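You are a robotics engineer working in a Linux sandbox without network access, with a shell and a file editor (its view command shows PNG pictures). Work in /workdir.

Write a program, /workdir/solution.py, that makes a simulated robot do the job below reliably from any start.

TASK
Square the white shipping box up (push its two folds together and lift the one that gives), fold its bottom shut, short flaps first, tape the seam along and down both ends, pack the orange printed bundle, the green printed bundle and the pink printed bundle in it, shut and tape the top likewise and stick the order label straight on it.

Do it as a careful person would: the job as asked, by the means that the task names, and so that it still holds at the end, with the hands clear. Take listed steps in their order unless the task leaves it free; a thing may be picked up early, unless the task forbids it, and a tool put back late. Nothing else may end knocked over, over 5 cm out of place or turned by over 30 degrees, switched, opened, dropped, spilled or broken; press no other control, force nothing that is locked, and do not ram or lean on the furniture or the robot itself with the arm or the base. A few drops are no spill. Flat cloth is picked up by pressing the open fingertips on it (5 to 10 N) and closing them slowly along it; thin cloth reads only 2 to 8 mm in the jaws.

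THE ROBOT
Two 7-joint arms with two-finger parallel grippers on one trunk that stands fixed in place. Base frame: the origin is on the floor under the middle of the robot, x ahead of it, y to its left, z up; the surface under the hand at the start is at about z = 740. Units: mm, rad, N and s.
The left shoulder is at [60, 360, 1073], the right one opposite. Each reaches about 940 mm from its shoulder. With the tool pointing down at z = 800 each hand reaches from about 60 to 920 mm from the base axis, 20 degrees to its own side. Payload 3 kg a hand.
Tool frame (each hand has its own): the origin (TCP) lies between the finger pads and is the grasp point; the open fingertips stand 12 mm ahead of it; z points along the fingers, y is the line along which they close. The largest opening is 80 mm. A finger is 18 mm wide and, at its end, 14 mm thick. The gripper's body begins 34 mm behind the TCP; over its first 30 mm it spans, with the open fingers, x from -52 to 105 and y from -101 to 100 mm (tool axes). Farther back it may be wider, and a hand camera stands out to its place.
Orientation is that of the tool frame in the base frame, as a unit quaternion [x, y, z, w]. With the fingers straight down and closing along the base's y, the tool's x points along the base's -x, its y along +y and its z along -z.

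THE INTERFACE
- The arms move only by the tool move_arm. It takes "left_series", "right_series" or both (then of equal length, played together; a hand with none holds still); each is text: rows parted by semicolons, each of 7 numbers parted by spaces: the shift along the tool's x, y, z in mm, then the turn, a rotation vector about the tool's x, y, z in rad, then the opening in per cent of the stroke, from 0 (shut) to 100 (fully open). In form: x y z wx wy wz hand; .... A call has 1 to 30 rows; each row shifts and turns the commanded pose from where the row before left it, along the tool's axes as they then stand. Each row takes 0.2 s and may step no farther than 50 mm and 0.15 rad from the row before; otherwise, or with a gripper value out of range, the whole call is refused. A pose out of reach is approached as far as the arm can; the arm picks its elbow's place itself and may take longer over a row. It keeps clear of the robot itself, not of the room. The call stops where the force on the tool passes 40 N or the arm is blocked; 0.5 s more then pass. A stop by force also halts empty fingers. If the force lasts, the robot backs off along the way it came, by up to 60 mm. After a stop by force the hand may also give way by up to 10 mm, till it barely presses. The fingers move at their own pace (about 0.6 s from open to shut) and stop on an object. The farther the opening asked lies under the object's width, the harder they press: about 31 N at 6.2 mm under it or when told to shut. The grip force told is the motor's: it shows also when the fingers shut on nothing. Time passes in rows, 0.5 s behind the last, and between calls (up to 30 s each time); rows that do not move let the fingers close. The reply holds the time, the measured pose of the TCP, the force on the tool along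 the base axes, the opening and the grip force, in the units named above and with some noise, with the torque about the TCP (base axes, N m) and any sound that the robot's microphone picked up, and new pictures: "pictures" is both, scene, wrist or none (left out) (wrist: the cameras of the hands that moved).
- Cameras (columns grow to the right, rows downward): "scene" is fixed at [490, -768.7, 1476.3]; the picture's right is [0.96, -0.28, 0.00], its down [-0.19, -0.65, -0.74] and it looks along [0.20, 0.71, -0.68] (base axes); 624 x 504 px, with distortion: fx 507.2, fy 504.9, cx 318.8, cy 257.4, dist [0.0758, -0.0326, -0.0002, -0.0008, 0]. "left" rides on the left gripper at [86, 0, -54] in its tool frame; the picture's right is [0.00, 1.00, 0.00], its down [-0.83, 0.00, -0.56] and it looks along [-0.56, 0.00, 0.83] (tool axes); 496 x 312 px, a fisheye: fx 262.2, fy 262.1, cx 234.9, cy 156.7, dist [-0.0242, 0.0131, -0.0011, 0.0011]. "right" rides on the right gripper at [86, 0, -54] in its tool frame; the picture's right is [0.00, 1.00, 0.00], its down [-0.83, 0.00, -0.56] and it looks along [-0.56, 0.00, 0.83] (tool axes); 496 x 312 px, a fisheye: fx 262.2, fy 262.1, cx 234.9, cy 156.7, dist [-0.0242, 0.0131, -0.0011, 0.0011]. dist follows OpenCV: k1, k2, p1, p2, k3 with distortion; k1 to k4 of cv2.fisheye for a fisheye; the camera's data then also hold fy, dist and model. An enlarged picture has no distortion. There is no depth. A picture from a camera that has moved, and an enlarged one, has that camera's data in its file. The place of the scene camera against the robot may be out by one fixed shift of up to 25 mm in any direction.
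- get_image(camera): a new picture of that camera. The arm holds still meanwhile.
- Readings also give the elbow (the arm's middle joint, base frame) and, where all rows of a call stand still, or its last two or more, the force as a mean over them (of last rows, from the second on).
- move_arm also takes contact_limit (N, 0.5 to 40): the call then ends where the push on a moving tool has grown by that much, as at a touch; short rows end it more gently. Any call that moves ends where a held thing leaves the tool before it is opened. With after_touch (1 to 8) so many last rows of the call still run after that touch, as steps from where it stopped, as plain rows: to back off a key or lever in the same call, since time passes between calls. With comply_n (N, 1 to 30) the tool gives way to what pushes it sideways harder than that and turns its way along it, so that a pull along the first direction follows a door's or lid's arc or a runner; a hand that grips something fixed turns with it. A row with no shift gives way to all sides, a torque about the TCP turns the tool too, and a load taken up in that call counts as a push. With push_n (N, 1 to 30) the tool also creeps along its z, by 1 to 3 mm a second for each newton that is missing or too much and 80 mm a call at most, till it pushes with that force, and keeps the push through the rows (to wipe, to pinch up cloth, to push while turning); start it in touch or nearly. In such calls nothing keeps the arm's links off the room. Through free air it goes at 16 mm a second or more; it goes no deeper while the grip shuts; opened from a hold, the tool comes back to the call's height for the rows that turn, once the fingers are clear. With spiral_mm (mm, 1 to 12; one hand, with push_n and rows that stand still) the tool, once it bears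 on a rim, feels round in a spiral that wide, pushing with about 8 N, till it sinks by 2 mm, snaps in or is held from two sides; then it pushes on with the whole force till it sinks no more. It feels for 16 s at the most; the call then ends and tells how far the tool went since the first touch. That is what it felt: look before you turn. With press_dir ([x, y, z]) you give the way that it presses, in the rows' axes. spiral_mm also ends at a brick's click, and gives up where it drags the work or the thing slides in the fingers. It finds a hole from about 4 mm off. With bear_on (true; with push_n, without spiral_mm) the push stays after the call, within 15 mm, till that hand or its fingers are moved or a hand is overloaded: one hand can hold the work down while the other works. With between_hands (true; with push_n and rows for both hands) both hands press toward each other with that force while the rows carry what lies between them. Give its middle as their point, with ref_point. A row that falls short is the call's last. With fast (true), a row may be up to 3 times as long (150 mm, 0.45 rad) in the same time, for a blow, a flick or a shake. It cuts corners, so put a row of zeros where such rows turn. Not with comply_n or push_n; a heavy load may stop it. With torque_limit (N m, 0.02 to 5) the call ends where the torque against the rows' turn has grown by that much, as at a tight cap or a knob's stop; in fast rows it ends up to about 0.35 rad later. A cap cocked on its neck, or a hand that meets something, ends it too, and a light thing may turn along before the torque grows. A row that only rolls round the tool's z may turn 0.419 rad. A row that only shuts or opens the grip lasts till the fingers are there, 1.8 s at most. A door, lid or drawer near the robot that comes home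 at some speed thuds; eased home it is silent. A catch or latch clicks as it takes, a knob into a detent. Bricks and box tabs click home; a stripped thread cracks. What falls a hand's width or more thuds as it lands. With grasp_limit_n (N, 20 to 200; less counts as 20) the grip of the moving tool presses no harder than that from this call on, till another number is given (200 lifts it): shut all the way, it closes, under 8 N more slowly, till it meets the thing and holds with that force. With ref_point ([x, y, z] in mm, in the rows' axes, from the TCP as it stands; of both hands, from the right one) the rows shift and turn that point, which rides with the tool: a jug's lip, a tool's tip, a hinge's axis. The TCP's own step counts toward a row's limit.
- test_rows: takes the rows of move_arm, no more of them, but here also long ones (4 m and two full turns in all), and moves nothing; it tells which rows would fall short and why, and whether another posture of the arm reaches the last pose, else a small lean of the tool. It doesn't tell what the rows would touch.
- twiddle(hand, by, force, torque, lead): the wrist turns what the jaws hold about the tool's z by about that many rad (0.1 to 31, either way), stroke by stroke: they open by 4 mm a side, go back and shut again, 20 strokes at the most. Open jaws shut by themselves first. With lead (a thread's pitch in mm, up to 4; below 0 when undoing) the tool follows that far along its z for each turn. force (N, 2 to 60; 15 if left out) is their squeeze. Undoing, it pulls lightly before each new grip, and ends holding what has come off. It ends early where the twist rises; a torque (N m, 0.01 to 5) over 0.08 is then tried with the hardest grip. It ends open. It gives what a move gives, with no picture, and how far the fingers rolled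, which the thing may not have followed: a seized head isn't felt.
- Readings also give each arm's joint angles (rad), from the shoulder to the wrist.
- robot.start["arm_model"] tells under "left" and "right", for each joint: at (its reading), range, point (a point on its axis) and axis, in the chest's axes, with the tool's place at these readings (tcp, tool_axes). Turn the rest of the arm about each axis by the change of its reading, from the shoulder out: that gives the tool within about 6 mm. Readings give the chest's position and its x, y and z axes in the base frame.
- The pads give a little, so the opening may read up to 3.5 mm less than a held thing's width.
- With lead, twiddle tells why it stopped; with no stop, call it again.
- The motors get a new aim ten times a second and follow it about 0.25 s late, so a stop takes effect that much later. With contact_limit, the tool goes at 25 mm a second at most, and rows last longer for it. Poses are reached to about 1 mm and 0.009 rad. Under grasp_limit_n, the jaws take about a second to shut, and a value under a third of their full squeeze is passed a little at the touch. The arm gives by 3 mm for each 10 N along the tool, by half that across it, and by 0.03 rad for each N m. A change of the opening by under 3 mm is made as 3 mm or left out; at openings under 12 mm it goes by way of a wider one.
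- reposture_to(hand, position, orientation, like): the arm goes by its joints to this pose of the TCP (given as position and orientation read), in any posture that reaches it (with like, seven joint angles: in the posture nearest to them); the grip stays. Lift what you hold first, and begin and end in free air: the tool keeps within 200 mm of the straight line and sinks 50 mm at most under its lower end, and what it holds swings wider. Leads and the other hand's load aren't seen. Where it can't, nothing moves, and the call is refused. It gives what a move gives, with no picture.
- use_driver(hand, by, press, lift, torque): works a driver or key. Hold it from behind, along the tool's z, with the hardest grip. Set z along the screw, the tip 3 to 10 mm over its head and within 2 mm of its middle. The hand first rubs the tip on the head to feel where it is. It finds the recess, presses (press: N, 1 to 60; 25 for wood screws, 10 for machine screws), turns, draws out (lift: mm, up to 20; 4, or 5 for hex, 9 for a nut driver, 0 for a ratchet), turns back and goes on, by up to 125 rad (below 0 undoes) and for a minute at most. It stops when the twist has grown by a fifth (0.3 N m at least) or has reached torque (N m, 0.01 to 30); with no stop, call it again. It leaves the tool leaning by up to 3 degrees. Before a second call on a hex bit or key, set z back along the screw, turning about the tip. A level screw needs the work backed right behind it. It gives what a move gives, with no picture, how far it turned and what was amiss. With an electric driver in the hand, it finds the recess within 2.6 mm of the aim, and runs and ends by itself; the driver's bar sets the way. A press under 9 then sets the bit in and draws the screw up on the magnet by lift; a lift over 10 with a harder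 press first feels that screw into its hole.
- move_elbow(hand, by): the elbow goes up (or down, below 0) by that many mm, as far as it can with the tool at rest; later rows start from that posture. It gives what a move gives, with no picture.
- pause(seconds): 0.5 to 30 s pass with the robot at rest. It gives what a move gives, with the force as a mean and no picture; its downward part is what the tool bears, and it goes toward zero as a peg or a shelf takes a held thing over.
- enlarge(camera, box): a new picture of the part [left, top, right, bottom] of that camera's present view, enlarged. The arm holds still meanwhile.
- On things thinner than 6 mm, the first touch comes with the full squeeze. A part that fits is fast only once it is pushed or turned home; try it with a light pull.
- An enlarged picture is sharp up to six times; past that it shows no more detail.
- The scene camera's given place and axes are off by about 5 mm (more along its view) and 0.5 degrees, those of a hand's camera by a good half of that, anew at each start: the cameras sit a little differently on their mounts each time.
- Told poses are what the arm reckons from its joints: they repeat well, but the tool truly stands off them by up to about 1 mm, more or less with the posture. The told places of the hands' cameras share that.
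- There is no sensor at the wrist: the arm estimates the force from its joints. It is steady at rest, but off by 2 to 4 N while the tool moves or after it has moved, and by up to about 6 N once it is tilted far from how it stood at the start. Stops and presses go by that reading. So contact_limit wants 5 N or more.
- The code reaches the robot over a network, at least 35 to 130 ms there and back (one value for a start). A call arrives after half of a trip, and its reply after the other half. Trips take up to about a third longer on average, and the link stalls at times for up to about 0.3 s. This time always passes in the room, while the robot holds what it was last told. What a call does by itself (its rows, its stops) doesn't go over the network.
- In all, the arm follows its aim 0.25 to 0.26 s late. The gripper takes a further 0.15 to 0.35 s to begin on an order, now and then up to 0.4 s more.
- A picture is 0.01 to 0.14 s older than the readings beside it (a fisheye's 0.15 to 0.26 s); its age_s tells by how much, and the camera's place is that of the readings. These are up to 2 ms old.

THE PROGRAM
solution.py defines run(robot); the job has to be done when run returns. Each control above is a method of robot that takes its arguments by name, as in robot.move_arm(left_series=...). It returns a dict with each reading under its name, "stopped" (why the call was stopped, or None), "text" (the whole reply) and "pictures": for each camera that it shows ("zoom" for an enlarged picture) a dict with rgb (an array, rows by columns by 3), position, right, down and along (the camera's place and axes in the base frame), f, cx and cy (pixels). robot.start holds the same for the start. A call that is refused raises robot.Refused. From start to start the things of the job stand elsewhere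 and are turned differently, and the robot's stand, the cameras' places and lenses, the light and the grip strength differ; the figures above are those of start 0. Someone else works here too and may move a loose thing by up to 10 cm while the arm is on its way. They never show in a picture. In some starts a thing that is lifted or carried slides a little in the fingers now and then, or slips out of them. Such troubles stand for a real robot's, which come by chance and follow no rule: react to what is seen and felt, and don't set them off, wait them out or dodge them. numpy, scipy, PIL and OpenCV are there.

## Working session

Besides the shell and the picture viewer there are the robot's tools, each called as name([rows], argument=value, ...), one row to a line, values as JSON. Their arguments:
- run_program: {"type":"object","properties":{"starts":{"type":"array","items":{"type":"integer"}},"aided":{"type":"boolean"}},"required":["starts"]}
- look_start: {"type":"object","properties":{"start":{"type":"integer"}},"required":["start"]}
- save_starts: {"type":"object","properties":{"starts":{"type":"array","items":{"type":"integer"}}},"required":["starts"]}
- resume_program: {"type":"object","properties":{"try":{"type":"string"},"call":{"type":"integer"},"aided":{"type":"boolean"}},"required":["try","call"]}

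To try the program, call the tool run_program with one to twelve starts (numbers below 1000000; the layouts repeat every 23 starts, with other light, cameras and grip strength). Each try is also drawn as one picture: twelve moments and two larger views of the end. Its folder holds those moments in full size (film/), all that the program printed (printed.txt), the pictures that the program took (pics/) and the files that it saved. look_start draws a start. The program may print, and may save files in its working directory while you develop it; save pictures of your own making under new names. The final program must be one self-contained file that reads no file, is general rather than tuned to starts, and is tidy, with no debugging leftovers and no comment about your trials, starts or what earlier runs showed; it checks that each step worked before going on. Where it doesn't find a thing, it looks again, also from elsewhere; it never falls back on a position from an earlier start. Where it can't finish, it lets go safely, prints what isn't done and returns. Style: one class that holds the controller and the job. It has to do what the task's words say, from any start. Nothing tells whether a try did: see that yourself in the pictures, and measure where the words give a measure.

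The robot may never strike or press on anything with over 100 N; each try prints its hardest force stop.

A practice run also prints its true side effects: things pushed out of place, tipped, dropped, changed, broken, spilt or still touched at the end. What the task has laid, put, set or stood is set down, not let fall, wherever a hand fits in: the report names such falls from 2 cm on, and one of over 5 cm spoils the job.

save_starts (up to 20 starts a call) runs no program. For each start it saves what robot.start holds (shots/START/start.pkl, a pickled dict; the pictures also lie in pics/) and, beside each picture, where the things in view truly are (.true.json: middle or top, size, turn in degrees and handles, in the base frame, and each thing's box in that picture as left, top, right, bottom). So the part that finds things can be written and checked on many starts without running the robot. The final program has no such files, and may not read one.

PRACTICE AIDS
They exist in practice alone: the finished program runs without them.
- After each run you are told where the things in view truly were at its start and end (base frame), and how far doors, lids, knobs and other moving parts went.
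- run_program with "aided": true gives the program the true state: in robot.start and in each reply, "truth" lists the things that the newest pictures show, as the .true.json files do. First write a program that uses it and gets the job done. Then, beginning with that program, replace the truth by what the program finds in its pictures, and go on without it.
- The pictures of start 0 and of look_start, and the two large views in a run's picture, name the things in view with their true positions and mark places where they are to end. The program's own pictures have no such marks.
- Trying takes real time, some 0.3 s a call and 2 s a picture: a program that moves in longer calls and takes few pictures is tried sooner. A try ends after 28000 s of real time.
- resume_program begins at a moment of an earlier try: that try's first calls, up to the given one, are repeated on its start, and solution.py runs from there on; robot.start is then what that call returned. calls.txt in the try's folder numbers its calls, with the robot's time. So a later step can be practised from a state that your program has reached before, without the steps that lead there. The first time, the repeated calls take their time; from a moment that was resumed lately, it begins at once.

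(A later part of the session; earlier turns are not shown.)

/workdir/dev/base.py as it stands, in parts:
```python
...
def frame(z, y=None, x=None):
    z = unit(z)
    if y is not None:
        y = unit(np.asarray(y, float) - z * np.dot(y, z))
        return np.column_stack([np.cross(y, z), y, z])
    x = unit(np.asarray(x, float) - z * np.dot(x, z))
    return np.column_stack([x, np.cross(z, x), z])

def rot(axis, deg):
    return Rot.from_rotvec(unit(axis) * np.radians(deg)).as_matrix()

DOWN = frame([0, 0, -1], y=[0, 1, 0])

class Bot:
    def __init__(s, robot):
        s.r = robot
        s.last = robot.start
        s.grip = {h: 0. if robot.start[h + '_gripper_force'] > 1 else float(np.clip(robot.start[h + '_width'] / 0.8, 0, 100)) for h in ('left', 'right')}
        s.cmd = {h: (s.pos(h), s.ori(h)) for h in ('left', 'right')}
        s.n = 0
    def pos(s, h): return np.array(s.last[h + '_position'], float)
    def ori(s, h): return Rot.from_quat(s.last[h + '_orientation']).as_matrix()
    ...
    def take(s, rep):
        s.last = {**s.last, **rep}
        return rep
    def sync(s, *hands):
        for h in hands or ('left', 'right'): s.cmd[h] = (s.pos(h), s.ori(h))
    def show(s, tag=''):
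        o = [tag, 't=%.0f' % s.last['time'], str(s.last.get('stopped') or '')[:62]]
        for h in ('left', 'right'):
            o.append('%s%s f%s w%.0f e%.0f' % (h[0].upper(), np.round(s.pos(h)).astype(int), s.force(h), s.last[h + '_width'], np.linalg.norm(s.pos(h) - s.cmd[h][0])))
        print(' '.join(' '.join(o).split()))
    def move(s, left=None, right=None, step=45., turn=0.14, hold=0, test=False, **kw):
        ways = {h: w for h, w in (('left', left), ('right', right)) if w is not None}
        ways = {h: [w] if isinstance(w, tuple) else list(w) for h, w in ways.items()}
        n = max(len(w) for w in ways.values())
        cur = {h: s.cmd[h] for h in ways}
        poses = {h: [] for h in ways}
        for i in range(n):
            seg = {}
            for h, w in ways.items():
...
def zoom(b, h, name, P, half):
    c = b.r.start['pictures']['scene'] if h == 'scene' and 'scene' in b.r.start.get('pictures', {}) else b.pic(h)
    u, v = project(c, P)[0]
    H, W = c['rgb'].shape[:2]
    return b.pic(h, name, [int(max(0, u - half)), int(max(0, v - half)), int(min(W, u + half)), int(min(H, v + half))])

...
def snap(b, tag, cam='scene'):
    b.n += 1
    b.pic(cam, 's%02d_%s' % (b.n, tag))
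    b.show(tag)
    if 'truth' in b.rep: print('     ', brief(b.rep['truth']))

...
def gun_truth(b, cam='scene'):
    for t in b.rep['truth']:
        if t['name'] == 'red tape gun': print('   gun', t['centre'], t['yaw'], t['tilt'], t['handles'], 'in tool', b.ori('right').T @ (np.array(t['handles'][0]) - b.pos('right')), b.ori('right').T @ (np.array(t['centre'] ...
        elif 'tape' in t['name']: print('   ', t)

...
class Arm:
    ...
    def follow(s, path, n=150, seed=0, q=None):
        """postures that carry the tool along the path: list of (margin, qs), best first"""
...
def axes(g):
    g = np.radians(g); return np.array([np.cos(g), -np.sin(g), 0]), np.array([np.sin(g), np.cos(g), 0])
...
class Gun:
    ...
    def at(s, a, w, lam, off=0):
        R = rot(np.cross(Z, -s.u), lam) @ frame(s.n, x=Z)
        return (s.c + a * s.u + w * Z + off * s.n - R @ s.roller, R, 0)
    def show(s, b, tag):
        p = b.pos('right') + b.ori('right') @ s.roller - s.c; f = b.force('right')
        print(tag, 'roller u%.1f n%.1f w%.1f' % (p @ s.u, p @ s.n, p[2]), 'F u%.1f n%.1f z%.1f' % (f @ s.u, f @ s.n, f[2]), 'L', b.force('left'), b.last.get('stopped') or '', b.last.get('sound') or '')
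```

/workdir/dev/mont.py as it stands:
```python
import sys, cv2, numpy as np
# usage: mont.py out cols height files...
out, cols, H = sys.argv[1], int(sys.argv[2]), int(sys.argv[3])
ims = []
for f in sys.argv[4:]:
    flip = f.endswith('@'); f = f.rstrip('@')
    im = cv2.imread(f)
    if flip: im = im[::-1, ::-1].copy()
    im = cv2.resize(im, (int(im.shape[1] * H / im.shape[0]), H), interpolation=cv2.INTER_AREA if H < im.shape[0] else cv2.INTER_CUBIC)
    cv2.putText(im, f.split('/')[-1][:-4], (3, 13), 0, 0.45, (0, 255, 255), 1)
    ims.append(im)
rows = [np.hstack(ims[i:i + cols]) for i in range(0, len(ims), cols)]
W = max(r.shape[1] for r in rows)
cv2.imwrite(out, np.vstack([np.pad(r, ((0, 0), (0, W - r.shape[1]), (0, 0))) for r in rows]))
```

```bash
cd /workdir; cat > dev/e1.py <<'E'
def run(robot):
    b = Bot(robot)
    C, GA = (665, -70), 18
    def pin(sg, c, g, z, o):
        u, n = axes(g); return (np.array([*c, z]) + sg * 136.5 * u, frame(-Z, x=-n), o)
    def both(f, seq, **k): b.move(left=[f(-1, *q) for q in seq], right=[f(1, *q) for q in seq], **k)
    both(pin, [((651, 15), 90, 1080, 40), ((651, 15), 90, 974, 40)])
    both(pin, [((651, 15), 90, 974, 0)], hold=4)
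    both(pin, [((651, 15), 90, 990, 0)] + [(np.array((651, 15)) * (1 - s) + np.array(C) * s, 90 + (GA - 90) * s, 990, 0) for s in np.linspace(0, 1, 14)] + [(C, GA, 974, 0)], step=20, hold=1)
    both(pin, [(C, GA, 974, 40)], hold=4); both(pin, [(C, GA, 1015, 100)]); snap(b, 'yawed')
    u, n = axes(GA); c = np.array([*C, 909.])
    def f(sg, v, w, t=0):
        R = rot(np.cross(Z, sg * u), t if sg > 0 else 5) @ frame(-Z, x=-n)
        inner = np.sign(R[:, 1] @ (-sg * u))
        return (c + sg * (135 - v) * u + w * Z - R @ [0, 40 * inner, 12], R, 100)
    both(f, [(-24, 100, -10), (-24, 50, -10)]); snap(b, 'near')
    both(f, [(8, 45, -5), (20, 25), (22, 0), (19, -20), (15, -36)], step=6, hold=1); snap(b, 'fold')
    b.take(robot.pause(seconds=30))
    both(f, [(22, 0), (20, 60), (20, 130, -5)], step=10); snap(b, 'short')
    c[2] = 912
    def g(sg, psi, r, t, gap=0, du=0):
        R = rot(np.cross(Z, sg * n), t) @ frame(-Z, x=sg * n); a = np.radians(psi)
        e = np.cos(a) * Z - np.sin(a) * sg * n; m = np.sin(a) * Z + np.cos(a) * sg * n
        return (c + sg * 81.7 * n + du * u + r * e + (1.7 + 9 * abs(R[:, 0] @ m) + gap) * m - 12 * R[:, 2], R, 0)
    def go(l, r, **k): b.move(left=[g(1, *q) for q in l], right=[g(-1, *q) for q in r], **k)
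    b.move(left=[([560, 200, 1100], rot(Z, a) @ frame(-Z, x=-n), 0) for a in (0, -90, -180)], right=[(None,), (None,), ([640, -250, 1100],)]); print(b.last['left_joint angles'])
    go([(0, 130, 15, 15), (0, 45, 15, 12)], [(0, 130, 15, 15), (0, 55, 15, 12)]); snap(b, 'lnear')
    go([(a, 45, 15) for a in (0, 5, 10, 12)], [(a, 55, 15) for a in (0, 10, 20, 30)], step=6, hold=1); snap(b, 'p1')
    go([(a, 45, 15) for a in (8, 4, 0)], [(a, 55 - max(0, a - 60) / 3, 22) for a in (40, 50, 60, 70, 80, 90)] + [(90, 45, 22, -3)], step=6, hold=1); snap(b, 'p2')
    go([(a, 48, 22) for a in range(0, 91, 10)] + [(90, 48, 22, -3)], [(90, 45, 22, -3)], step=6, hold=1); snap(b, 'p3')
    b.take(robot.pause(seconds=30))
    s = [(a, 48, 22) for a in (80, 70, 60, 50)] + [(10, 130, 15)]; go(s, s, step=10); snap(b, 'lrel')
    def hold(w, s=-105, t=40):
        R = rot(np.cross(Z, -u), t) @ frame(-Z, x=-u)
        return (c + s * u + (w + 1.7) * Z - R @ [9, 0, 12], R, 60)
    b.move(right=[([640, -300, 1050], b.ori('right'), 100), ([640, -347, 950], DOWN, 100)])
    b.move(left=[hold(130, t=0), hold(80)]); print(b.last['left_joint angles'])
    b.move(left=[hold(-3)], step=6, hold=1); snap(b, 'hold')
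    b.move(right=[([684, -346, 830], DOWN, 70), ([684, -346, 769],)], step=20); b.move(right=(None, None, 0), hold=4)
    b.move(right=[([684, -346, 1000],)], step=20); snap(b, 'lifted')
E
cat dev/base.py dev/e1.py > solution.py
```

```text
(no output)
```

resume_program(try="018_start0", call=65, aided=true)

```text
start 0: the program ran to its end; ended at 315 s after 33 calls; force stops 9, the hardest at 51 N; side effects: order box right bottom is still touched; picture: runs/028_start0/film.png
truly, at the start (base frame, mm): white shipping box middle [703.0, 70.0, 742.0], turned -90.0 degrees; orange printed bundle middle [728.0, 265.0, 754.0], turned 1.0 degrees; white shipping box inside top [663.0, 70.0, 823.0], turned -90.0 degrees; green printed bundle middle [734.0, 340.0, 754.0], turned -1.0 degrees; pink printed bundle middle [692.0, 502.0, 754.0], turned 147.0 degrees; order label middle [773.0, -465.0, 815.0], turned -90.0 degrees; white shipping box right bottom flap middle [621.0, -145.0, 745.0], turned to -0.0 degrees (shut 90.0, open 0.0); white shipping box right wall middle [703.0, -145.0, 745.0], turned to 2.0 degrees (shut 90.0, open 0.0); red tape gun middle [742.0, -326.0, 769.0], turned 2.0 degrees; white shipping box back bottom flap middle [617.0, -90.0, 751.0], turned to 0.0 degrees (shut 90.0, open 0.0); white shipping box back wall middle [703.0, -90.0, 751.0], turned to 178.0 degrees (shut 90.0, open 0.0); white shipping box right top flap middle [785.0, -145.0, 745.0], turned to -0.0 degrees (shut 90.0, open 0.0); white shipping box back top flap middle [789.0, -90.0, 751.0], turned to 0.0 degrees (shut 90.0, open 0.0); white shipping box left bottom flap middle [621.0, 125.0, 748.0], turned to 0.0 degrees (shut 90.0, open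 0.0); label feeder middle [799.0, -465.0, 777.0], turned -90.0 degrees; white shipping box left wall middle [703.0, 125.0, 748.0], turned to 2.0 degrees (shut 90.0, open 0.0)
truly, at the end (base frame, mm): white shipping box middle [532.0, -238.0, 872.0], turned -60.0 degrees; orange printed bundle middle [728.0, 265.0, 754.0], turned 1.0 degrees; white shipping box inside top [603.0, -196.0, 910.0], turned -60.0 degrees; green printed bundle middle [734.0, 340.0, 754.0], turned -1.0 degrees; pink printed bundle middle [692.0, 502.0, 754.0], turned 147.0 degrees; order label middle [773.0, -465.0, 815.0], turned -90.0 degrees; white shipping box right bottom flap middle [681.0, -340.0, 958.0], turned to -6.0 degrees (shut 90.0, open 0.0); white shipping box left bottom flap middle [546.0, -105.0, 949.0], turned to 9.7 degrees (shut 90.0, open 0.0); white shipping box left wall middle [544.0, -101.0, 867.0], turned to 72.4 degrees (shut 90.0, open 0.0); white shipping box right wall middle [680.0, -339.0, 876.0], turned to 72.4 degrees (shut 90.0, open 0.0); white shipping box back bottom flap middle [691.0, -199.0, 957.0], turned to 1.4 degrees (shut 90.0, open 0.0); white shipping box left top flap middle [544.0, -104.0, 784.0], turned to -1.0 degrees (shut 90.0, open 0.0); white shipping box front bottom flap middle [532.0, -235.0, 959.0], turned to -1.5 degrees (shut 90.0, open 0.0); white shipping box back wall middle [692.0, -202.0, 870.0], turned to 107.6 degrees (shut 90.0, open 0.0); white shipping box right top flap middle [680.0, -342.0, 794.0], turned to -0.0 degrees (shut 90.0, open 0.0); white shipping box back top flap middle [688.0, -208.0, 785.0], turned to 6.3 degrees (shut 90.0, open 0.0)
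truly, parts that move: white shipping box right bottom flap turns from 90 (shut) to 0 (open) degrees: -0 at the start, -7.9 to 7.1 on the way, -6 at the end; white shipping box right wall turns from 90 (shut) to 0 (open) degrees: 2 at the start, 2 to 90.5 on the way, 72.4 at the end; white shipping box back bottom flap turns from 90 (shut) to 0 (open) degrees: 0 at the start, 0 to 3 on the way, 1.4 at the end; white shipping box back wall turns from 90 (shut) to 0 (open) degrees: 178 at the start, 89.5 to 178 on the way, 107.6 at the end; white shipping box right top flap turns from 90 (shut) to 0 (open) degrees: -0 at the start, -1.7 to 1.4 on the way, -0 at the end; white shipping box back top flap turns from 90 (shut) to 0 (open) degrees: 0 at the start, 0 to 8.5 on the way, 6.3 at the end; white shipping box left bottom flap turns from 90 (shut) to 0 (open) degrees: 0 at the start, 0 to 25.4 on the way, 9.7 at the end; white shipping box left wall turns from 90 (shut) to 0 (open) degrees: 2 at the start, 2 to 90.5 on the way, 72.4 at the end
     BOX[639, -149, 866] y-18 t90 Bw=90 bbf=0 btf=0 fbf=1 lbf=0 ltf=0 lw=90 rbf=-0 rtf=0 rw=90
near t=216 L[ 475 -7 1017] f[ 1.3 -0.4 -0.7] w80 e0 R[ 844 -129 1026] f[ 1.5 -0.5 -1. ] w80 e0
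      BOX[639, -149, 866] y-18 t90 Bw=90 bbf=0 fbf=1 lbf=0 ltf=0 lw=90 rbf=-0 rtf=0 rw=90
fold t=220 stopped in row 13 (right hand): the force on the tool passed i L[513 -21 985] f[-1.5 0.8 5.9] w80 e0 R[ 821 -122 994] f[ 4.2 -1.8 1.8] w80 e0
      BOX[632, -147, 866] y-18 t90 Bw=90 bbf=0 btf=0 fbf=1 lbf=25 ltf=0 lw=90 rbf=7 rtf=0 rw=90
short t=252 stopped in row 4 (right hand): the force on the tool passed it L[521 -24 977] f[-1.7 -0.4 -0.9] w80 e0 R[ 815 -119 993] f[ 0.7 -1.3 4.5] w80 e0
      BOX[621, -143, 866] y-18 t90 Bw=90 bbf=0 btf=1 fbf=1 lbf=12 ltf=0 lw=90 rbf=3 rtf=0 rw=90
[0.403, -0.08, -0.093, 2.082, -0.003, 1.152, -1.574]
lnear t=261 stopped in row 7 (right hand): the force on the tool passed it L[698 31 971] f[-0.2 0.7 0.1] w0 e0 R[ 637 -171 1000] f[-0.5 0.3 5.3] w0 e0
      BOX[480, -202, 862] y-8 t78 Bw=100 bbf=0 btf=0 fbf=0 ftf=7 lbf=12 lw=80 rbf=3 rtf=1 rw=80
p1 t=264 L[691 11 970] f[-0.2 2.2 -0.6] w0 e1 R[ 647 -132 989] f[ 0.1 -3.5 25.7] w0 e14
      BOX[484, -187, 866] y-8 t89 Bw=100 bbf=0 btf=4 fbf=0 ftf=13 lbf=12 lw=80 rbf=3 rtf=1 rw=80
p2 t=265 stopped in row 4 (right hand): the force on the tool passed it L[692 15 969] f[-0.3 1.8 -0.7] w0 e0 R[ 653 -124 989] f[ 0.5 -0.2 2.7] w0 e0
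      BOX[489, -181, 866] y-8 t90 Bw=101 bbf=0 btf=1 fbf=0 ftf=3 lbf=12 lw=79 rbf=2 rtf=1 rw=79
p3 t=267 stopped in row 5 (right hand): the force on the tool passed it L[693 17 970] f[-0.4 0.7 -0.4] w0 e0 R[ 656 -121 989] f[-0.2 -0.1 1.6] w0 e0
      BOX[493, -177, 866] y-8 t90 Bw=101 bbf=0 btf=2 fbf=0 ftf=1 lbf=12 lw=79 rbf=2 rtf=1 rw=79
lrel t=299 stopped in row 4 (right hand): the force on the tool passed it L[687 -1 957] f[-1.1 0.2 -0.5] w0 e0 R[ 659 -119 989] f[0.6 0. 3.9] w0 e0
      BOX[497, -174, 866] y-8 t90 Bw=101 bbf=0 btf=2 fbf=0 ftf=1 lbf=12 lw=79 rbf=3 rtf=1 rw=79
[1.159, 0.208, -0.564, 2.211, -0.838, 0.124, 1.136]
hold t=310 stopped in row 15 (left hand): the force on the tool passed it L[557 -39 959] f[-1.3 2.9 9.8] w47 e0 R[ 645 -339 988] f[ 0.2 -1.2 -2.9] w80 e8
      BOX[462, -212, 866] y-46 t90 Bw=120 bbf=3 btf=5 fbf=-5 lbf=13 ltf=-1 lw=60 rbf=-3 rtf=-1 rw=60
lifted t=315 L[559 -37 959] f[-0.2 1.9 -2.6] w48 e3 R[ 683 -347 997] f[ 0.1 -1. -1.3] w0 e3
      BOX[532, -238, 872] y-60 t91 Bw=108 bbf=1 btf=6 fbf=-2 lbf=10 ltf=-1 lw=72 rbf=-6 rtf=-0 rw=72
```

```bash
cd /workdir; head -8 runs/028_start0/printed.txt | cut -c1-330; cat > dev/k1.py <<'E'
exec(open('/workdir/dev/base.py').read())
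st=pickle.load(open('/workdir/shots/0/start.pkl','rb'))
A={h:Arm(st,h) for h in ('left','right')}
np.set_printoptions(precision=2)
a=A['right']; print(a.pt.round(), a.tcp.round())
for t in (0,-10,-20):
  o=[]
  for z in (780,850,920,990,1060,1130):
    for d in range(900,600,-5):
        R=rot([0,1,0],t)@DOWN
        r=a.follow([(np.array([60+d,-360,z]),R)],n=20)
        r=[x for x in r if x[1][0][3]>0.5]
        if r: o.append((z,d)); break
  print(t,o)
E
python3 dev/k1.py
python3 - <<'E'
import pickle,glob,json,numpy as np
for s in range(20):
    T=json.load(open(sorted(glob.glob(f'/workdir/shots/{s}/pics/*scene.true.json'))[0]))
    T=T if isinstance(T,list) else T.get('things',T)
    g={t['name']:t for t in T}
    f=lambda n:(([round(v) for v in g[n]['centre'][:2]],round(g[n]['yaw'])) if n in g else None)
    print(s,f('white shipping box'),'gun',f('red tape gun'),'feed',f('label feeder'),[f(c+' printed bundle') for c in ('orange','green','pink')])
E
```

```text
yawed t=215 L[ 535 -28 1015] f[-1. 0. 0.1] w80 e0 R[ 795 -112 1016] f[ 1.3 -1. -0.3] w80 e1
      BOX[639, -149, 866] y-18 t90 Bw=90 bbf=0 btf=0 fbf=1 lbf=0 ltf=0 lw=90 rbf=-0 rtf=0 rw=90
near t=216 L[ 475 -7 1017] f[ 1.3 -0.4 -0.7] w80 e0 R[ 844 -129 1026] f[ 1.5 -0.5 -1. ] w80 e0
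      BOX[639, -149, 866] y-18 t90 Bw=90 bbf=0 fbf=1 lbf=0 ltf=0 lw=90 rbf=-0 rtf=0 rw=90
fold t=220 stopped in row 13 (right hand): the force on the tool passed i L[513 -21 985] f[-1.5 0.8 5.9] w80 e0 R[ 821 -122 994] f[ 4.2 -1.8 1.8] w80 e0
      BOX[632, -147, 866] y-18 t90 Bw=90 bbf=0 btf=0 fbf=1 lbf=25 ltf=0 lw=90 rbf=7 rtf=0 rw=90
short t=252 stopped in row 4 (right hand): the force on the tool passed it L[521 -24 977] f[-1.7 -0.4 -0.9] w80 e0 R[ 815 -119 993] f[ 0.7 -1.3 4.5] w80 e0
      BOX[621, -143, 866] y-18 t90 Bw=90 bbf=0 btf=1 fbf=1 lbf=12 ltf=0 lw=90 rbf=3 rtf=0 rw=90
[[  60. -360. 1073.]
 [  60. -360. 1073.]
 [ 110. -352. 1385.]
 [ 189. -332. 1372.]
 [ 560. -238. 1286.]
 [ 560. -238. 1286.]
 [ 646. -217. 1178.]] [ 646. -217. 1078.]
0 [(780, 800), (850, 805), (920, 805), (990, 795), (1060, 780), (1130, 755)]
-10 [(780, 830), (850, 840), (920, 840), (990, 830), (1060, 820), (1130, 795)]
-20 [(780, 860), (850, 870), (920, 870), (990, 865), (1060, 855), (1130, 835)]
0 ([703, 70], -90) gun ([742, -326], 2) feed ([799, -465], -90) [([728, 265], 1), ([734, 340], -1), ([692, 502], 147)]
1 ([654, -73], -96) gun None feed None [([696, 145], 5), ([728, 234], -3), ([723, 315], 6)]
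2 ([724, 63], -93) gun ([751, -307], 5) feed None [([747, 253], -5), ([790, 336], 5), ([821, 405], -180)]
3 ([673, 49], -89) gun ([742, -357], -1) feed ([715, -545], -67) [([853, -87], -90), ([749, 271], -165), ([842, 438], -11)]
4 ([670, 129], -94) gun None feed None [([731, 357], -2), ([729, 480], 0), ([709, 568], -179)]
5 ([680, 23], -74) gun ([773, -357], 2) feed None [([897, 216], 180), ([805, 300], 4), ([834, 398], 165)]
6 ([753, 70], -90) gun ([792, -326], 2) feed None [([778, 265], 1), ([784, 340], -1), ([742, 463], -19)]
7 None gun None feed None [([733, 300], -4), ([843, 400], 2), ([779, 493], -15)]
8 ([703, 70], -90) gun ([732, -285], 0) feed None [([714, 252], -3), ([603, 434], 99), ([801, 433], -82)]
9 ([703, 70], -90) gun ([742, -326], 2) feed None [([728, 265], 1), ([734, 340], -1), ([740, 415], 0)]
10 None gun ([779, -245], 5) feed None [([744, 346], -174), ([785, 444], -1), ([719, 562], 160)]
11 ([736, 90], -87) gun ([741, -297], -6) feed ([756, -491], -102) [([777, 271], 3), ([734, 340], -1), ([707, 462], 148)]
12 ([697, 0], -77) gun ([772, -345], 4) feed None [([865, 190], 176), ([837, 299], -8), ([776, 466], -23)]
13 ([703, 20], -90) gun ([742, -376], 2) feed None [([728, 215], 1), ([734, 290], -1), ([751, 448], 126)]
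14 ([753, 20], -90) gun ([792, -376], 2) feed None [([719, 241], -31), ([827, 454], 2), ([790, 365], 0)]
15 None gun ([742, -376], 2) feed None [([728, 215], 1), ([734, 290], -1), ([794, 407], -10)]
16 None gun None feed None [([783, 159], 5), ([763, 240], 176), ([922, 374], -167)]
17 ([679, -3], -85) gun None feed None [([758, 202], -1), ([782, 281], -2), ([839, 389], -16)]
18 ([712, 105], -87) gun None feed None [([764, 314], -2), ([761, 396], -1), ([815, 539], 26)]
19 ([682, -6], -83) gun ([802, -348], -9) feed None [([747, 210], 3), ([927, 296], -178), ([785, 449], -8)]
```

```bash
cd /workdir; python3 - <<'E'
s=open('dev/base.py').read()
a=s.index("            notes = "); c=s.index("        return rep\n    def repost")
s=s[:a]+"""            short = [t for t in rep['text'].split('\\n') if 'out of reach' in t or 'fall' in t]
            for k in rep:
                if 'sound' in k or 'heard' in k: print('   sound:', k, rep[k])
            if rep['stopped'] or short:
                s.sync(*ways)
                if not ('contact_limit' in kw and not short and 'changed' in rep['stopped']) and not soft:
                    s.show('FAIL'); raise Fail(str(rep['stopped']) + ' '.join(short))
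                break
"""+s[c:]
s=s.replace("test=False, **kw","test=False, soft=False, **kw").replace("class Bot:","class Fail(Exception): pass\n\nclass Bot:")
s+="""
def run(robot):
    b = Bot(robot)
    try: job(b, robot)
    except Fail as e: print('FAILED', e); snap(b, 'failed')
"""
open('dev/base.py','w').write(s)
s=open('dev/e1.py').read()
s=s.replace("def run(robot):\n    b = Bot(robot)\n","def job(b, robot):\n").replace("(665, -70), 18","(655, -90), 20").replace("both(f, [(-24, 100, -10), (-24, 50, -10)])","both(f, [(0, 95, -15), (-24, 95, -20), (-24, 50, -20)])").replace("[(8, 45, -5), (20, 25), (22, 0)","[(8, 45, -10), (20, 25, -3), (22, 0)").replace("(20, 60), (20, 130, -5)","(20, 60, -5), (20, 130, -15)")
open('dev/e1.py','w').write(s)
E
cat dev/base.py dev/e1.py > solution.py
```

```text
(no output)
```

resume_program(try="018_start0", call=65, aided=true)

```text
start 0: the program ran to its end; ended at 322 s after 29 calls; force stops 1, the hardest at 48 N; side effects: none; picture: runs/029_start0/film.png
truly, at the start (base frame, mm): white shipping box middle [703.0, 70.0, 742.0], turned -90.0 degrees; orange printed bundle middle [728.0, 265.0, 754.0], turned 1.0 degrees; white shipping box inside top [663.0, 70.0, 823.0], turned -90.0 degrees; green printed bundle middle [734.0, 340.0, 754.0], turned -1.0 degrees; pink printed bundle middle [692.0, 502.0, 754.0], turned 147.0 degrees; order label middle [773.0, -465.0, 815.0], turned -90.0 degrees; white shipping box right bottom flap middle [621.0, -145.0, 745.0], turned to -0.0 degrees (shut 90.0, open 0.0); white shipping box right wall middle [703.0, -145.0, 745.0], turned to 2.0 degrees (shut 90.0, open 0.0); red tape gun middle [742.0, -326.0, 769.0], turned 2.0 degrees; white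 shipping box back bottom flap middle [617.0, -90.0, 751.0], turned to 0.0 degrees (shut 90.0, open 0.0); white shipping box back wall middle [703.0, -90.0, 751.0], turned to 178.0 degrees (shut 90.0, open 0.0); white shipping box right top flap middle [785.0, -145.0, 745.0], turned to -0.0 degrees (shut 90.0, open 0.0); white shipping box back top flap middle [789.0, -90.0, 751.0], turned to 0.0 degrees (shut 90.0, open 0.0); white shipping box left bottom flap middle [621.0, 125.0, 748.0], turned to 0.0 degrees (shut 90.0, open 0.0); label feeder middle [799.0, -465.0, 777.0], turned -90.0 degrees; white shipping box left wall middle [703.0, 125.0, 748.0], turned to 2.0 degrees (shut 90.0, open 0.0)
truly, at the end (base frame, mm): white shipping box middle [608.0, -222.0, 866.0], turned -19.0 degrees; orange printed bundle middle [728.0, 265.0, 754.0], turned 1.0 degrees; white shipping box inside top [635.0, -145.0, 906.0], turned -19.0 degrees; green printed bundle middle [734.0, 340.0, 754.0], turned -1.0 degrees; order label middle [773.0, -465.0, 815.0], turned -90.0 degrees; white shipping box left bottom flap middle [546.0, -116.0, 905.0], turned to 93.9 degrees (shut 90.0, open 0.0); white shipping box back bottom flap middle [667.0, -71.0, 953.0], turned to 1.4 degrees (shut 90.0, open 0.0); white shipping box left wall middle [509.0, -101.0, 866.0], turned to 87.6 degrees (shut 90.0, open 0.0); white shipping box back wall middle [668.0, -70.0, 866.0], turned to 92.4 degrees (shut 90.0, open 0.0); white shipping box front bottom flap middle [618.0, -193.0, 939.0], turned to 48.8 degrees (shut 90.0, open 0.0); white shipping box left top flap middle [509.0, -101.0, 784.0], turned to 0.0 degrees (shut 90.0, open 0.0); white shipping box right bottom flap middle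 [729.0, -176.0, 906.0], turned to 93.7 degrees (shut 90.0, open 0.0); white shipping box front top flap middle [608.0, -221.0, 780.0], turned to 1.6 degrees (shut 90.0, open 0.0); white shipping box back top flap middle [668.0, -69.0, 780.0], turned to -1.3 degrees (shut 90.0, open 0.0); white shipping box right wall middle [767.0, -191.0, 866.0], turned to 87.6 degrees (shut 90.0, open 0.0); red tape gun middle [742.0, -326.0, 769.0], turned 2.0 degrees
truly, parts that move: white shipping box right bottom flap turns from 90 (shut) to 0 (open) degrees: -0 at the start, -0.1 to 154.4 on the way, 93.7 at the end; white shipping box right wall turns from 90 (shut) to 0 (open) degrees: 2 at the start, 2 to 90 on the way, 87.6 at the end; white shipping box back bottom flap turns from 90 (shut) to 0 (open) degrees: 0 at the start, -0.1 to 13 on the way, 1.4 at the end; white shipping box back wall turns from 90 (shut) to 0 (open) degrees: 178 at the start, 90 to 178 on the way, 92.4 at the end; white shipping box right top flap turns from 90 (shut) to 0 (open) degrees: -0 at the start, -0 to -0 on the way, 0 at the end; white shipping box back top flap turns from 90 (shut) to 0 (open) degrees: 0 at the start, -3.1 to 0.9 on the way, -1.3 at the end; white shipping box left bottom flap turns from 90 (shut) to 0 (open) degrees: 0 at the start, 0 to 154.6 on the way, 93.9 at the end; white shipping box left wall turns from 90 (shut) to 0 (open) degrees: 2 at the start, 2 to 90 on the way, 87.6 at the end
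yawed t=216 L[ 526 -43 1015] f[-1.2 -0.9 -0.1] w80 e1 R[ 783 -137 1016] f[ 1.3 -0.4 -0.3] w80 e1
      BOX[627, -167, 866] y-20 t90 Bw=90 bbf=0 fbf=1 ftf=1 lbf=0 ltf=0 lw=90 rbf=0 rtf=0 rw=90
near t=217 L[466 -21 968] f[-1.8 0.8 0. ] w80 e1 R[ 836 -156 984] f[ 1.8 -1.2 1.3] w80 e1
      BOX[621, -165, 866] y-20 t90 Bw=90 bbf=0 fbf=1 lbf=2 ltf=0 lw=90 rbf=7 rtf=0 rw=90
fold t=223 L[504 -35 884] f[ 2.3 -1.2 4. ] w80 e2 R[ 805 -143 887] f[-0.9 1.7 3.9] w80 e2
      BOX[627, -166, 866] y-20 t90 Bw=90 bbf=0 fbf=1 ftf=0 lbf=154 ltf=0 lw=90 rbf=154 rtf=0 rw=90
short t=258 L[ 508 -37 1047] f[ 0.3 0.4 -1.9] w80 e1 R[ 797 -142 1061] f[ 1.2 -1.1 -1.6] w80 e0
      BOX[626, -166, 866] y-20 t90 Bw=90 bbf=0 fbf=1 ftf=0 lbf=94 ltf=0 lw=90 rbf=94 rtf=0 rw=90
[0.377, -0.087, -0.066, 2.094, -0.005, 1.133, -1.614]
lnear t=267 L[692 10 969] f[-0.3 0.6 -0.3] w0 e1 R[ 618 -192 979] f[ 0.6 0.1 -1.4] w0 e1
      BOX[626, -166, 866] y-20 t90 Bw=90 bbf=0 btf=1 fbf=1 ftf=0 lbf=94 ltf=0 lw=90 rbf=94 rtf=0 rw=90
p1 t=269 L[686 -6 970] f[ 2.4 8.9 -1.1] w0 e5 R[ 633 -153 976] f[-2.4 -8.3 -0.1] w0 e3
      BOX[628, -162, 866] y-20 t90 Bw=90 bbf=13 btf=1 fbf=23 ftf=0 lbf=94 ltf=0 lw=90 rbf=94 rtf=0 rw=90
p2 t=273 L[688 -1 969] f[-0.7 0.1 -0.9] w0 e1 R[ 642 -127 932] f[-0.4 2.5 8.2] w0 e7
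      BOX[625, -168, 866] y-20 t90 Bw=90 bbf=1 btf=-0 fbf=85 ftf=6 lbf=94 ltf=0 lw=90 rbf=94 rtf=0 rw=90
p3 t=278 L[669 -53 936] f[-3.6 5. 18. ] w0 e11 R[ 641 -129 927] f[-0.5 -0.7 0.1] w0 e2
      BOX[606, -220, 866] y-19 t90 Bw=92 bbf=-0 btf=-3 fbf=60 ftf=3 lbf=94 ltf=0 lw=88 rbf=94 rtf=0 rw=88
lrel t=312 L[ 679 -22 1054] f[-0.1 0.2 -2. ] w0 e1 R[ 630 -158 1054] f[ 0.3 0.2 -0.4] w0 e1
      BOX[607, -220, 866] y-19 t90 Bw=92 bbf=1 btf=-1 fbf=49 ftf=2 lbf=94 ltf=0 lw=88 rbf=94 rw=88
[0.813, 0.204, -0.187, 2.168, -1.028, 0.171, 1.26]
FAIL t=322 stopped in row 13 (left hand): the force on the tool passed it L[553 -54 964] f[-1.6 2.5 -0.3] w48 e0 R[ 640 -347 950] f[ 0.4 -0.3 0.3] w80 e1
FAILED stopped in row 13 (left hand): the force on the tool passed its limit at 48 N (the readings are from after the stop); the commanded pose is now the measured one
failed t=322 stopped in row 13 (left hand): the force on the tool passed it L[553 -54 964] f[-1.6 2.5 -0.3] w48 e0 R[ 640 -347 950] f[ 0.4 -0.3 0.3] w80 e1
      BOX[608, -222, 866] y-19 t90 Bw=92 bbf=1 btf=-1 fbf=49 ftf=2 lbf=94 ltf=0 lw=88 rbf=94 rw=88
```

```bash
cd /workdir; grep -n "26[67]\.[0-9] s" runs/029_start0/calls.txt; python3 - <<'E'
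s=open('dev/e1.py').read()
a=s.index("    def pin"); c=s.index("    def g(sg")
s=s[:a]+"    u, n = axes(GA); c = np.array([654, -89.5, 912.])\n"+s[c:]
a=s.index("    b.move(left=[([560"); c=s.index("    b.take(robot.pause")
s=s[:a]+"""    s = [(0, 62, 15, 12), (0, 62, 15)]; go(s, s, step=6)
    for seg in ([5, 10, 15, 20], [25, 30, 35, 40, 45], [50, 55, 60, 65, 70], [75, 80, 85, 90, 93]):
        s = [(a, 62 - max(0, a - 45) * 0.28, 15 + a / 9, -a / 45) for a in seg]; go(s, s, step=6, hold=1); snap(b, 'p%d' % seg[-1])
"""+s[c:]
s=s.replace("hold(-3)","hold(-7)")
open('dev/e1.py','w').write(s)
E
cat dev/base.py dev/e1.py > solution.py
```

```text
80:80 266.6 s move_arm
81:81 266.6 s get_image
```

resume_program(try="029_start0", call=81, aided=true)

```text
start 0: the program ran to its end; ended at 333 s after 20 calls; force stops 0; side effects: order box back bottom is still touched; order box front bottom is still touched; tape gun is still touched; picture: runs/030_start0/film.png
truly, at the start (base frame, mm): white shipping box middle [703.0, 70.0, 742.0], turned -90.0 degrees; orange printed bundle middle [728.0, 265.0, 754.0], turned 1.0 degrees; white shipping box inside top [663.0, 70.0, 823.0], turned -90.0 degrees; green printed bundle middle [734.0, 340.0, 754.0], turned -1.0 degrees; pink printed bundle middle [692.0, 502.0, 754.0], turned 147.0 degrees; order label middle [773.0, -465.0, 815.0], turned -90.0 degrees; white shipping box right bottom flap middle [621.0, -145.0, 745.0], turned to -0.0 degrees (shut 90.0, open 0.0); white shipping box right wall middle [703.0, -145.0, 745.0], turned to 2.0 degrees (shut 90.0, open 0.0); red tape gun middle [742.0, -326.0, 769.0], turned 2.0 degrees; white shipping box back bottom flap middle [617.0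, -90.0, 751.0], turned to 0.0 degrees (shut 90.0, open 0.0); white shipping box back wall middle [703.0, -90.0, 751.0], turned to 178.0 degrees (shut 90.0, open 0.0); white shipping box right top flap middle [785.0, -145.0, 745.0], turned to -0.0 degrees (shut 90.0, open 0.0); white shipping box back top flap middle [789.0, -90.0, 751.0], turned to 0.0 degrees (shut 90.0, open 0.0); white shipping box left bottom flap middle [621.0, 125.0, 748.0], turned to 0.0 degrees (shut 90.0, open 0.0); label feeder middle [799.0, -465.0, 777.0], turned -90.0 degrees; white shipping box left wall middle [703.0, 125.0, 748.0], turned to 2.0 degrees (shut 90.0, open 0.0)
truly, at the end (base frame, mm): white shipping box middle [626.0, -167.0, 866.0], turned -20.0 degrees; orange printed bundle middle [728.0, 265.0, 754.0], turned 1.0 degrees; white shipping box inside top [654.0, -90.0, 906.0], turned -20.0 degrees; green printed bundle middle [734.0, 340.0, 754.0], turned -1.0 degrees; pink printed bundle middle [692.0, 502.0, 754.0], turned 147.0 degrees; order label middle [773.0, -465.0, 815.0], turned -90.0 degrees; white shipping box left bottom flap middle [564.0, -58.0, 905.0], turned to 94.6 degrees (shut 90.0, open 0.0); white shipping box left wall middle [526.0, -44.0, 866.0], turned to 89.0 degrees (shut 90.0, open 0.0); red tape gun middle [743.0, -329.0, 999.0], turned 0.0 degrees; white shipping box front bottom flap middle [640.0, -128.0, 912.0], turned to 90.3 degrees (shut 90.0, open 0.0); white shipping box back bottom flap middle [670.0, -52.0, 912.0], turned to 90.4 degrees (shut 90.0, open 0.0); white shipping box left top flap middle [526.0, -44.0, 784.0], turned to 0.0 degrees (shut 90.0, open 0.0); white shipping box back wall middle [684.0, -13.0, 866.0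], turned to 91.0 degrees (shut 90.0, open 0.0); white shipping box front top flap middle [626.0, -166.0, 780.0], turned to 1.3 degrees (shut 90.0, open 0.0); white shipping box back top flap middle [684.0, -14.0, 780.0], turned to 0.6 degrees (shut 90.0, open 0.0); white shipping box right bottom flap middle [746.0, -122.0, 906.0], turned to 93.5 degrees (shut 90.0, open 0.0)
truly, parts that move: white shipping box right bottom flap turns from 90 (shut) to 0 (open) degrees: -0 at the start, -0.1 to 153.6 on the way, 93.5 at the end; white shipping box right wall turns from 90 (shut) to 0 (open) degrees: 2 at the start, 2 to 90 on the way, 89 at the end; white shipping box back bottom flap turns from 90 (shut) to 0 (open) degrees: 0 at the start, 0 to 90.4 on the way, 90.4 at the end; white shipping box back wall turns from 90 (shut) to 0 (open) degrees: 178 at the start, 90 to 178 on the way, 91 at the end; white shipping box right top flap turns from 90 (shut) to 0 (open) degrees: -0 at the start, -0 to -0 on the way, 0 at the end; white shipping box back top flap turns from 90 (shut) to 0 (open) degrees: 0 at the start, 0 to 1.1 on the way, 0.6 at the end; white shipping box left bottom flap turns from 90 (shut) to 0 (open) degrees: 0 at the start, 0 to 155.2 on the way, 94.6 at the end; white shipping box left wall turns from 90 (shut) to 0 (open) degrees: 2 at the start, 2 to 90 on the way, 89 at the end
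p20 t=271 L[681 -18 985] f[ 2. 8.6 -1. ] w0 e5 R[ 629 -160 984] f[-2.8 -6.8 -0.5] w0 e2
      BOX[627, -166, 866] y-20 t90 Bw=91 bbf=18 btf=1 fbf=18 ftf=0 lbf=95 ltf=0 lw=89 rbf=94 rtf=0 rw=89
p45 t=274 L[671 -44 972] f[3.1 6.7 0.1] w0 e4 R[ 638 -135 971] f[-3.2 -6.9 -0.2] w0 e3
      BOX[627, -166, 866] y-20 t90 Bw=91 bbf=44 btf=1 fbf=44 ftf=1 lbf=95 ltf=0 lw=89 rbf=94 rtf=0 rw=89
p70 t=278 L[666 -58 948] f[ 0. -1.1 8.8] w0 e6 R[ 643 -121 948] f[-0.9 1. 6.7] w0 e5
      BOX[626, -166, 866] y-20 t90 Bw=91 bbf=67 btf=1 fbf=67 ftf=1 lbf=95 ltf=0 lw=89 rbf=94 rtf=0 rw=89
p93 t=279 L[666 -57 929] f[-1.6 -3.5 7.3] w0 e6 R[ 642 -123 928] f[1.5 4.3 5.2] w0 e5
      BOX[626, -166, 866] y-20 t90 Bw=91 bbf=90 btf=1 fbf=90 ftf=1 lbf=95 ltf=0 lw=89 rbf=94 rtf=0 rw=89
lrel t=314 L[ 679 -22 1053] f[-0.1 0.7 -1.4] w0 e1 R[ 629 -158 1054] f[ 0.5 -0.7 -1.5] w0 e1
      BOX[626, -166, 866] y-20 t90 Bw=91 bbf=53 btf=1 fbf=53 ftf=1 lbf=95 ltf=0 lw=89 rbf=94 rtf=0 rw=89
[0.78, 0.204, -0.15, 2.166, -1.025, 0.18, 1.257]
hold t=325 L[554 -54 929] f[-0.5 3. 10.3] w48 e7 R[ 640 -347 950] f[ 1.1 -0.3 -0.2] w80 e0
      BOX[626, -167, 866] y-20 t90 Bw=91 bbf=90 btf=1 fbf=90 ftf=1 lbf=95 ltf=0 lw=89 rbf=94 rw=89
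lifted t=333 L[554 -54 929] f[-0.5 2.8 10.5] w48 e7 R[ 685 -346 1000] f[ 1.3 -1.4 -4.8] w22 e1
      BOX[626, -167, 866] y-20 t90 Bw=91 bbf=90 btf=1 fbf=90 ftf=1 lbf=95 ltf=0 lw=89 rbf=94
```

```bash
cd /workdir; tail -1 runs/030_start0/calls.txt; cat > dev/e1.py <<'E'
def job(b, robot):
    b.grip['left'] = 60
    G = Gun([654.5, -90, 913.7], 20)
    b.move(right=([640, -346, 1120],))
    p, R, _ = G.at(185, 5, 0)
    b.move(right=[([720, -280, 1130], R, 0), G.at(185, 5, 0), G.at(175, -55, 0)]); print(b.last['right_joint angles']); snap(b, 'start'); gun_truth(b)
    for a in (155, 152, 149, 146): b.move(right=G.at(a, -55, 0), step=3, hold=2); G.show(b, 'in%d' % a)
    snap(b, 'wall')
    b.move(right=G.at(146, -5, 0), step=5, hold=1); G.show(b, 'up'); snap(b, 'up')
    b.move(right=[G.at(138.5 + (8 + 2 * t / 90) * np.cos(np.radians(t)), -3 + (8 + 5 * t / 90) * np.sin(np.radians(t)), 0) for t in (15, 30, 45, 60, 75, 90)], step=3, hold=1); G.show(b, 'corner'); snap(b, 'corner')
    for a in (100, 50, 0):
        b.move(right=G.at(a, 10, 0), step=8, hold=1); G.show(b, 'top%d' % a)
    snap(b, 'top'); gun_truth(b)
    zoom(b, 'scene', 'z1', G.c + 80 * G.u, 70)
    print(b.last['text'][-300:])
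E
cat dev/base.py dev/e1.py > solution.py
```

```text
101 333.2 s get_image
```

resume_program(try="030_start0", call=101, aided=true)

```text
start 0: the program ran to its end; ended at 339 s after 3 calls; force stops 0; side effects: order box back bottom is still touched; order box front bottom is still touched; picture: runs/031_start0/film.png
truly, at the start (base frame, mm): white shipping box middle [703.0, 70.0, 742.0], turned -90.0 degrees; orange printed bundle middle [728.0, 265.0, 754.0], turned 1.0 degrees; white shipping box inside top [663.0, 70.0, 823.0], turned -90.0 degrees; green printed bundle middle [734.0, 340.0, 754.0], turned -1.0 degrees; pink printed bundle middle [692.0, 502.0, 754.0], turned 147.0 degrees; order label middle [773.0, -465.0, 815.0], turned -90.0 degrees; white shipping box right bottom flap middle [621.0, -145.0, 745.0], turned to -0.0 degrees (shut 90.0, open 0.0); white shipping box right wall middle [703.0, -145.0, 745.0], turned to 2.0 degrees (shut 90.0, open 0.0); red tape gun middle [742.0, -326.0, 769.0], turned 2.0 degrees; white shipping box back bottom flap middle [617.0, -90.0, 751.0], turned to 0.0 degrees (shut 90.0, open 0.0); white shipping box back wall middle [703.0, -90.0, 751.0], turned to 178.0 degrees (shut 90.0, open 0.0); white shipping box right top flap middle [785.0, -145.0, 745.0], turned to -0.0 degrees (shut 90.0, open 0.0); white shipping box back top flap middle [789.0, -90.0, 751.0], turned to 0.0 degrees (shut 90.0, open 0.0); white shipping box left bottom flap middle [621.0, 125.0, 748.0], turned to 0.0 degrees (shut 90.0, open 0.0); label feeder middle [799.0, -465.0, 777.0], turned -90.0 degrees; white shipping box left wall middle [703.0, 125.0, 748.0], turned to 2.0 degrees (shut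 90.0, open 0.0)
truly, at the end (base frame, mm): white shipping box middle [627.0, -165.0, 866.0], turned -19.0 degrees; orange printed bundle middle [728.0, 265.0, 754.0], turned 1.0 degrees; white shipping box inside top [654.0, -88.0, 906.0], turned -19.0 degrees; green printed bundle middle [734.0, 340.0, 754.0], turned -1.0 degrees; pink printed bundle middle [692.0, 502.0, 754.0], turned 147.0 degrees; order label middle [773.0, -465.0, 815.0], turned -90.0 degrees; white shipping box left bottom flap middle [564.0, -58.0, 905.0], turned to 94.6 degrees (shut 90.0, open 0.0); white shipping box left wall middle [526.0, -44.0, 866.0], turned to 88.6 degrees (shut 90.0, open 0.0); white shipping box front bottom flap middle [640.0, -127.0, 914.0], turned to 86.7 degrees (shut 90.0, open 0.0); white shipping box back bottom flap middle [671.0, -50.0, 914.0], turned to 87.1 degrees (shut 90.0, open 0.0); white shipping box left top flap middle [526.0, -44.0, 784.0], turned to 0.0 degrees (shut 90.0, open 0.0); white shipping box back wall middle [684.0, -11.0, 866.0], turned to 91.4 degrees (shut 90.0, open 0.0); white shipping box front top flap middle [627.0, -164.0, 780.0], turned to 1.0 degrees (shut 90.0, open 0.0); white shipping box back top flap middle [684.0, -12.0, 780.0], turned to 0.7 degrees (shut 90.0, open 0.0); white shipping box right bottom flap middle [747.0, -119.0, 906.0], turned to 93.5 degrees (shut 90.0, open 0.0); white shipping box right wall middle [785.0, -133.0, 866.0], turned to 88.6 degrees (shut 90.0, open 0.0)
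truly, parts that move: white shipping box right bottom flap turns from 90 (shut) to 0 (open) degrees: -0 at the start, -0 to 93.6 on the way, 93.5 at the end; white shipping box right wall turns from 90 (shut) to 0 (open) degrees: 2 at the start, 2 to 89.7 on the way, 88.6 at the end; white shipping box back bottom flap turns from 90 (shut) to 0 (open) degrees: 0 at the start, 0 to 90.5 on the way, 87.1 at the end; white shipping box back wall turns from 90 (shut) to 0 (open) degrees: 178 at the start, 90.3 to 178 on the way, 91.4 at the end; white shipping box right top flap turns from 90 (shut) to 0 (open) degrees: -0 at the start, -0 to -0 on the way, 0 at the end; white shipping box back top flap turns from 90 (shut) to 0 (open) degrees: 0 at the start, 0 to 1.1 on the way, 0.7 at the end; white shipping box left bottom flap turns from 90 (shut) to 0 (open) degrees: 0 at the start, 0 to 94.6 on the way, 94.6 at the end; white shipping box left wall turns from 90 (shut) to 0 (open) degrees: 2 at the start, 2 to 89.7 on the way, 88.6 at the end
   sound: heard thud
FAIL t=339 stopped in row 17 (right hand): the held thing left the tool; L[554 -54 932] f[-0.7 2.9 4.8] w48 e4 R[ 717 -284 1130] f[-2.2 -1.2 -4.5] w0 e0
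FAILED stopped in row 17 (right hand): the held thing left the tool; the commanded pose is now the measured one
failed t=339 stopped in row 17 (right hand): the held thing left the tool; L[554 -54 932] f[-0.7 2.9 4.8] w48 e4 R[ 717 -284 1130] f[-2.2 -1.2 -4.5] w0 e0
      BOX[627, -165, 866] y-19 t90 Bw=91 bbf=87 btf=1 fbf=87 ftf=1 lbf=95 ltf=0 lw=89
```

```bash
cd /workdir; ls runs/031_start0/film | tr '\n' ' '; python3 dev/mont.py /tmp/m.png 3 380 $(ls runs/031_start0/film/*.png | tail -6)
```

```text
00_268s.png 01_268s.png 02_310s.png 03_310s.png 04_328s.png 05_328s.png 06_333s.png 07_333s.png 08_339s.png 09_339s.png 10_339s.png 11_339s.png 
```

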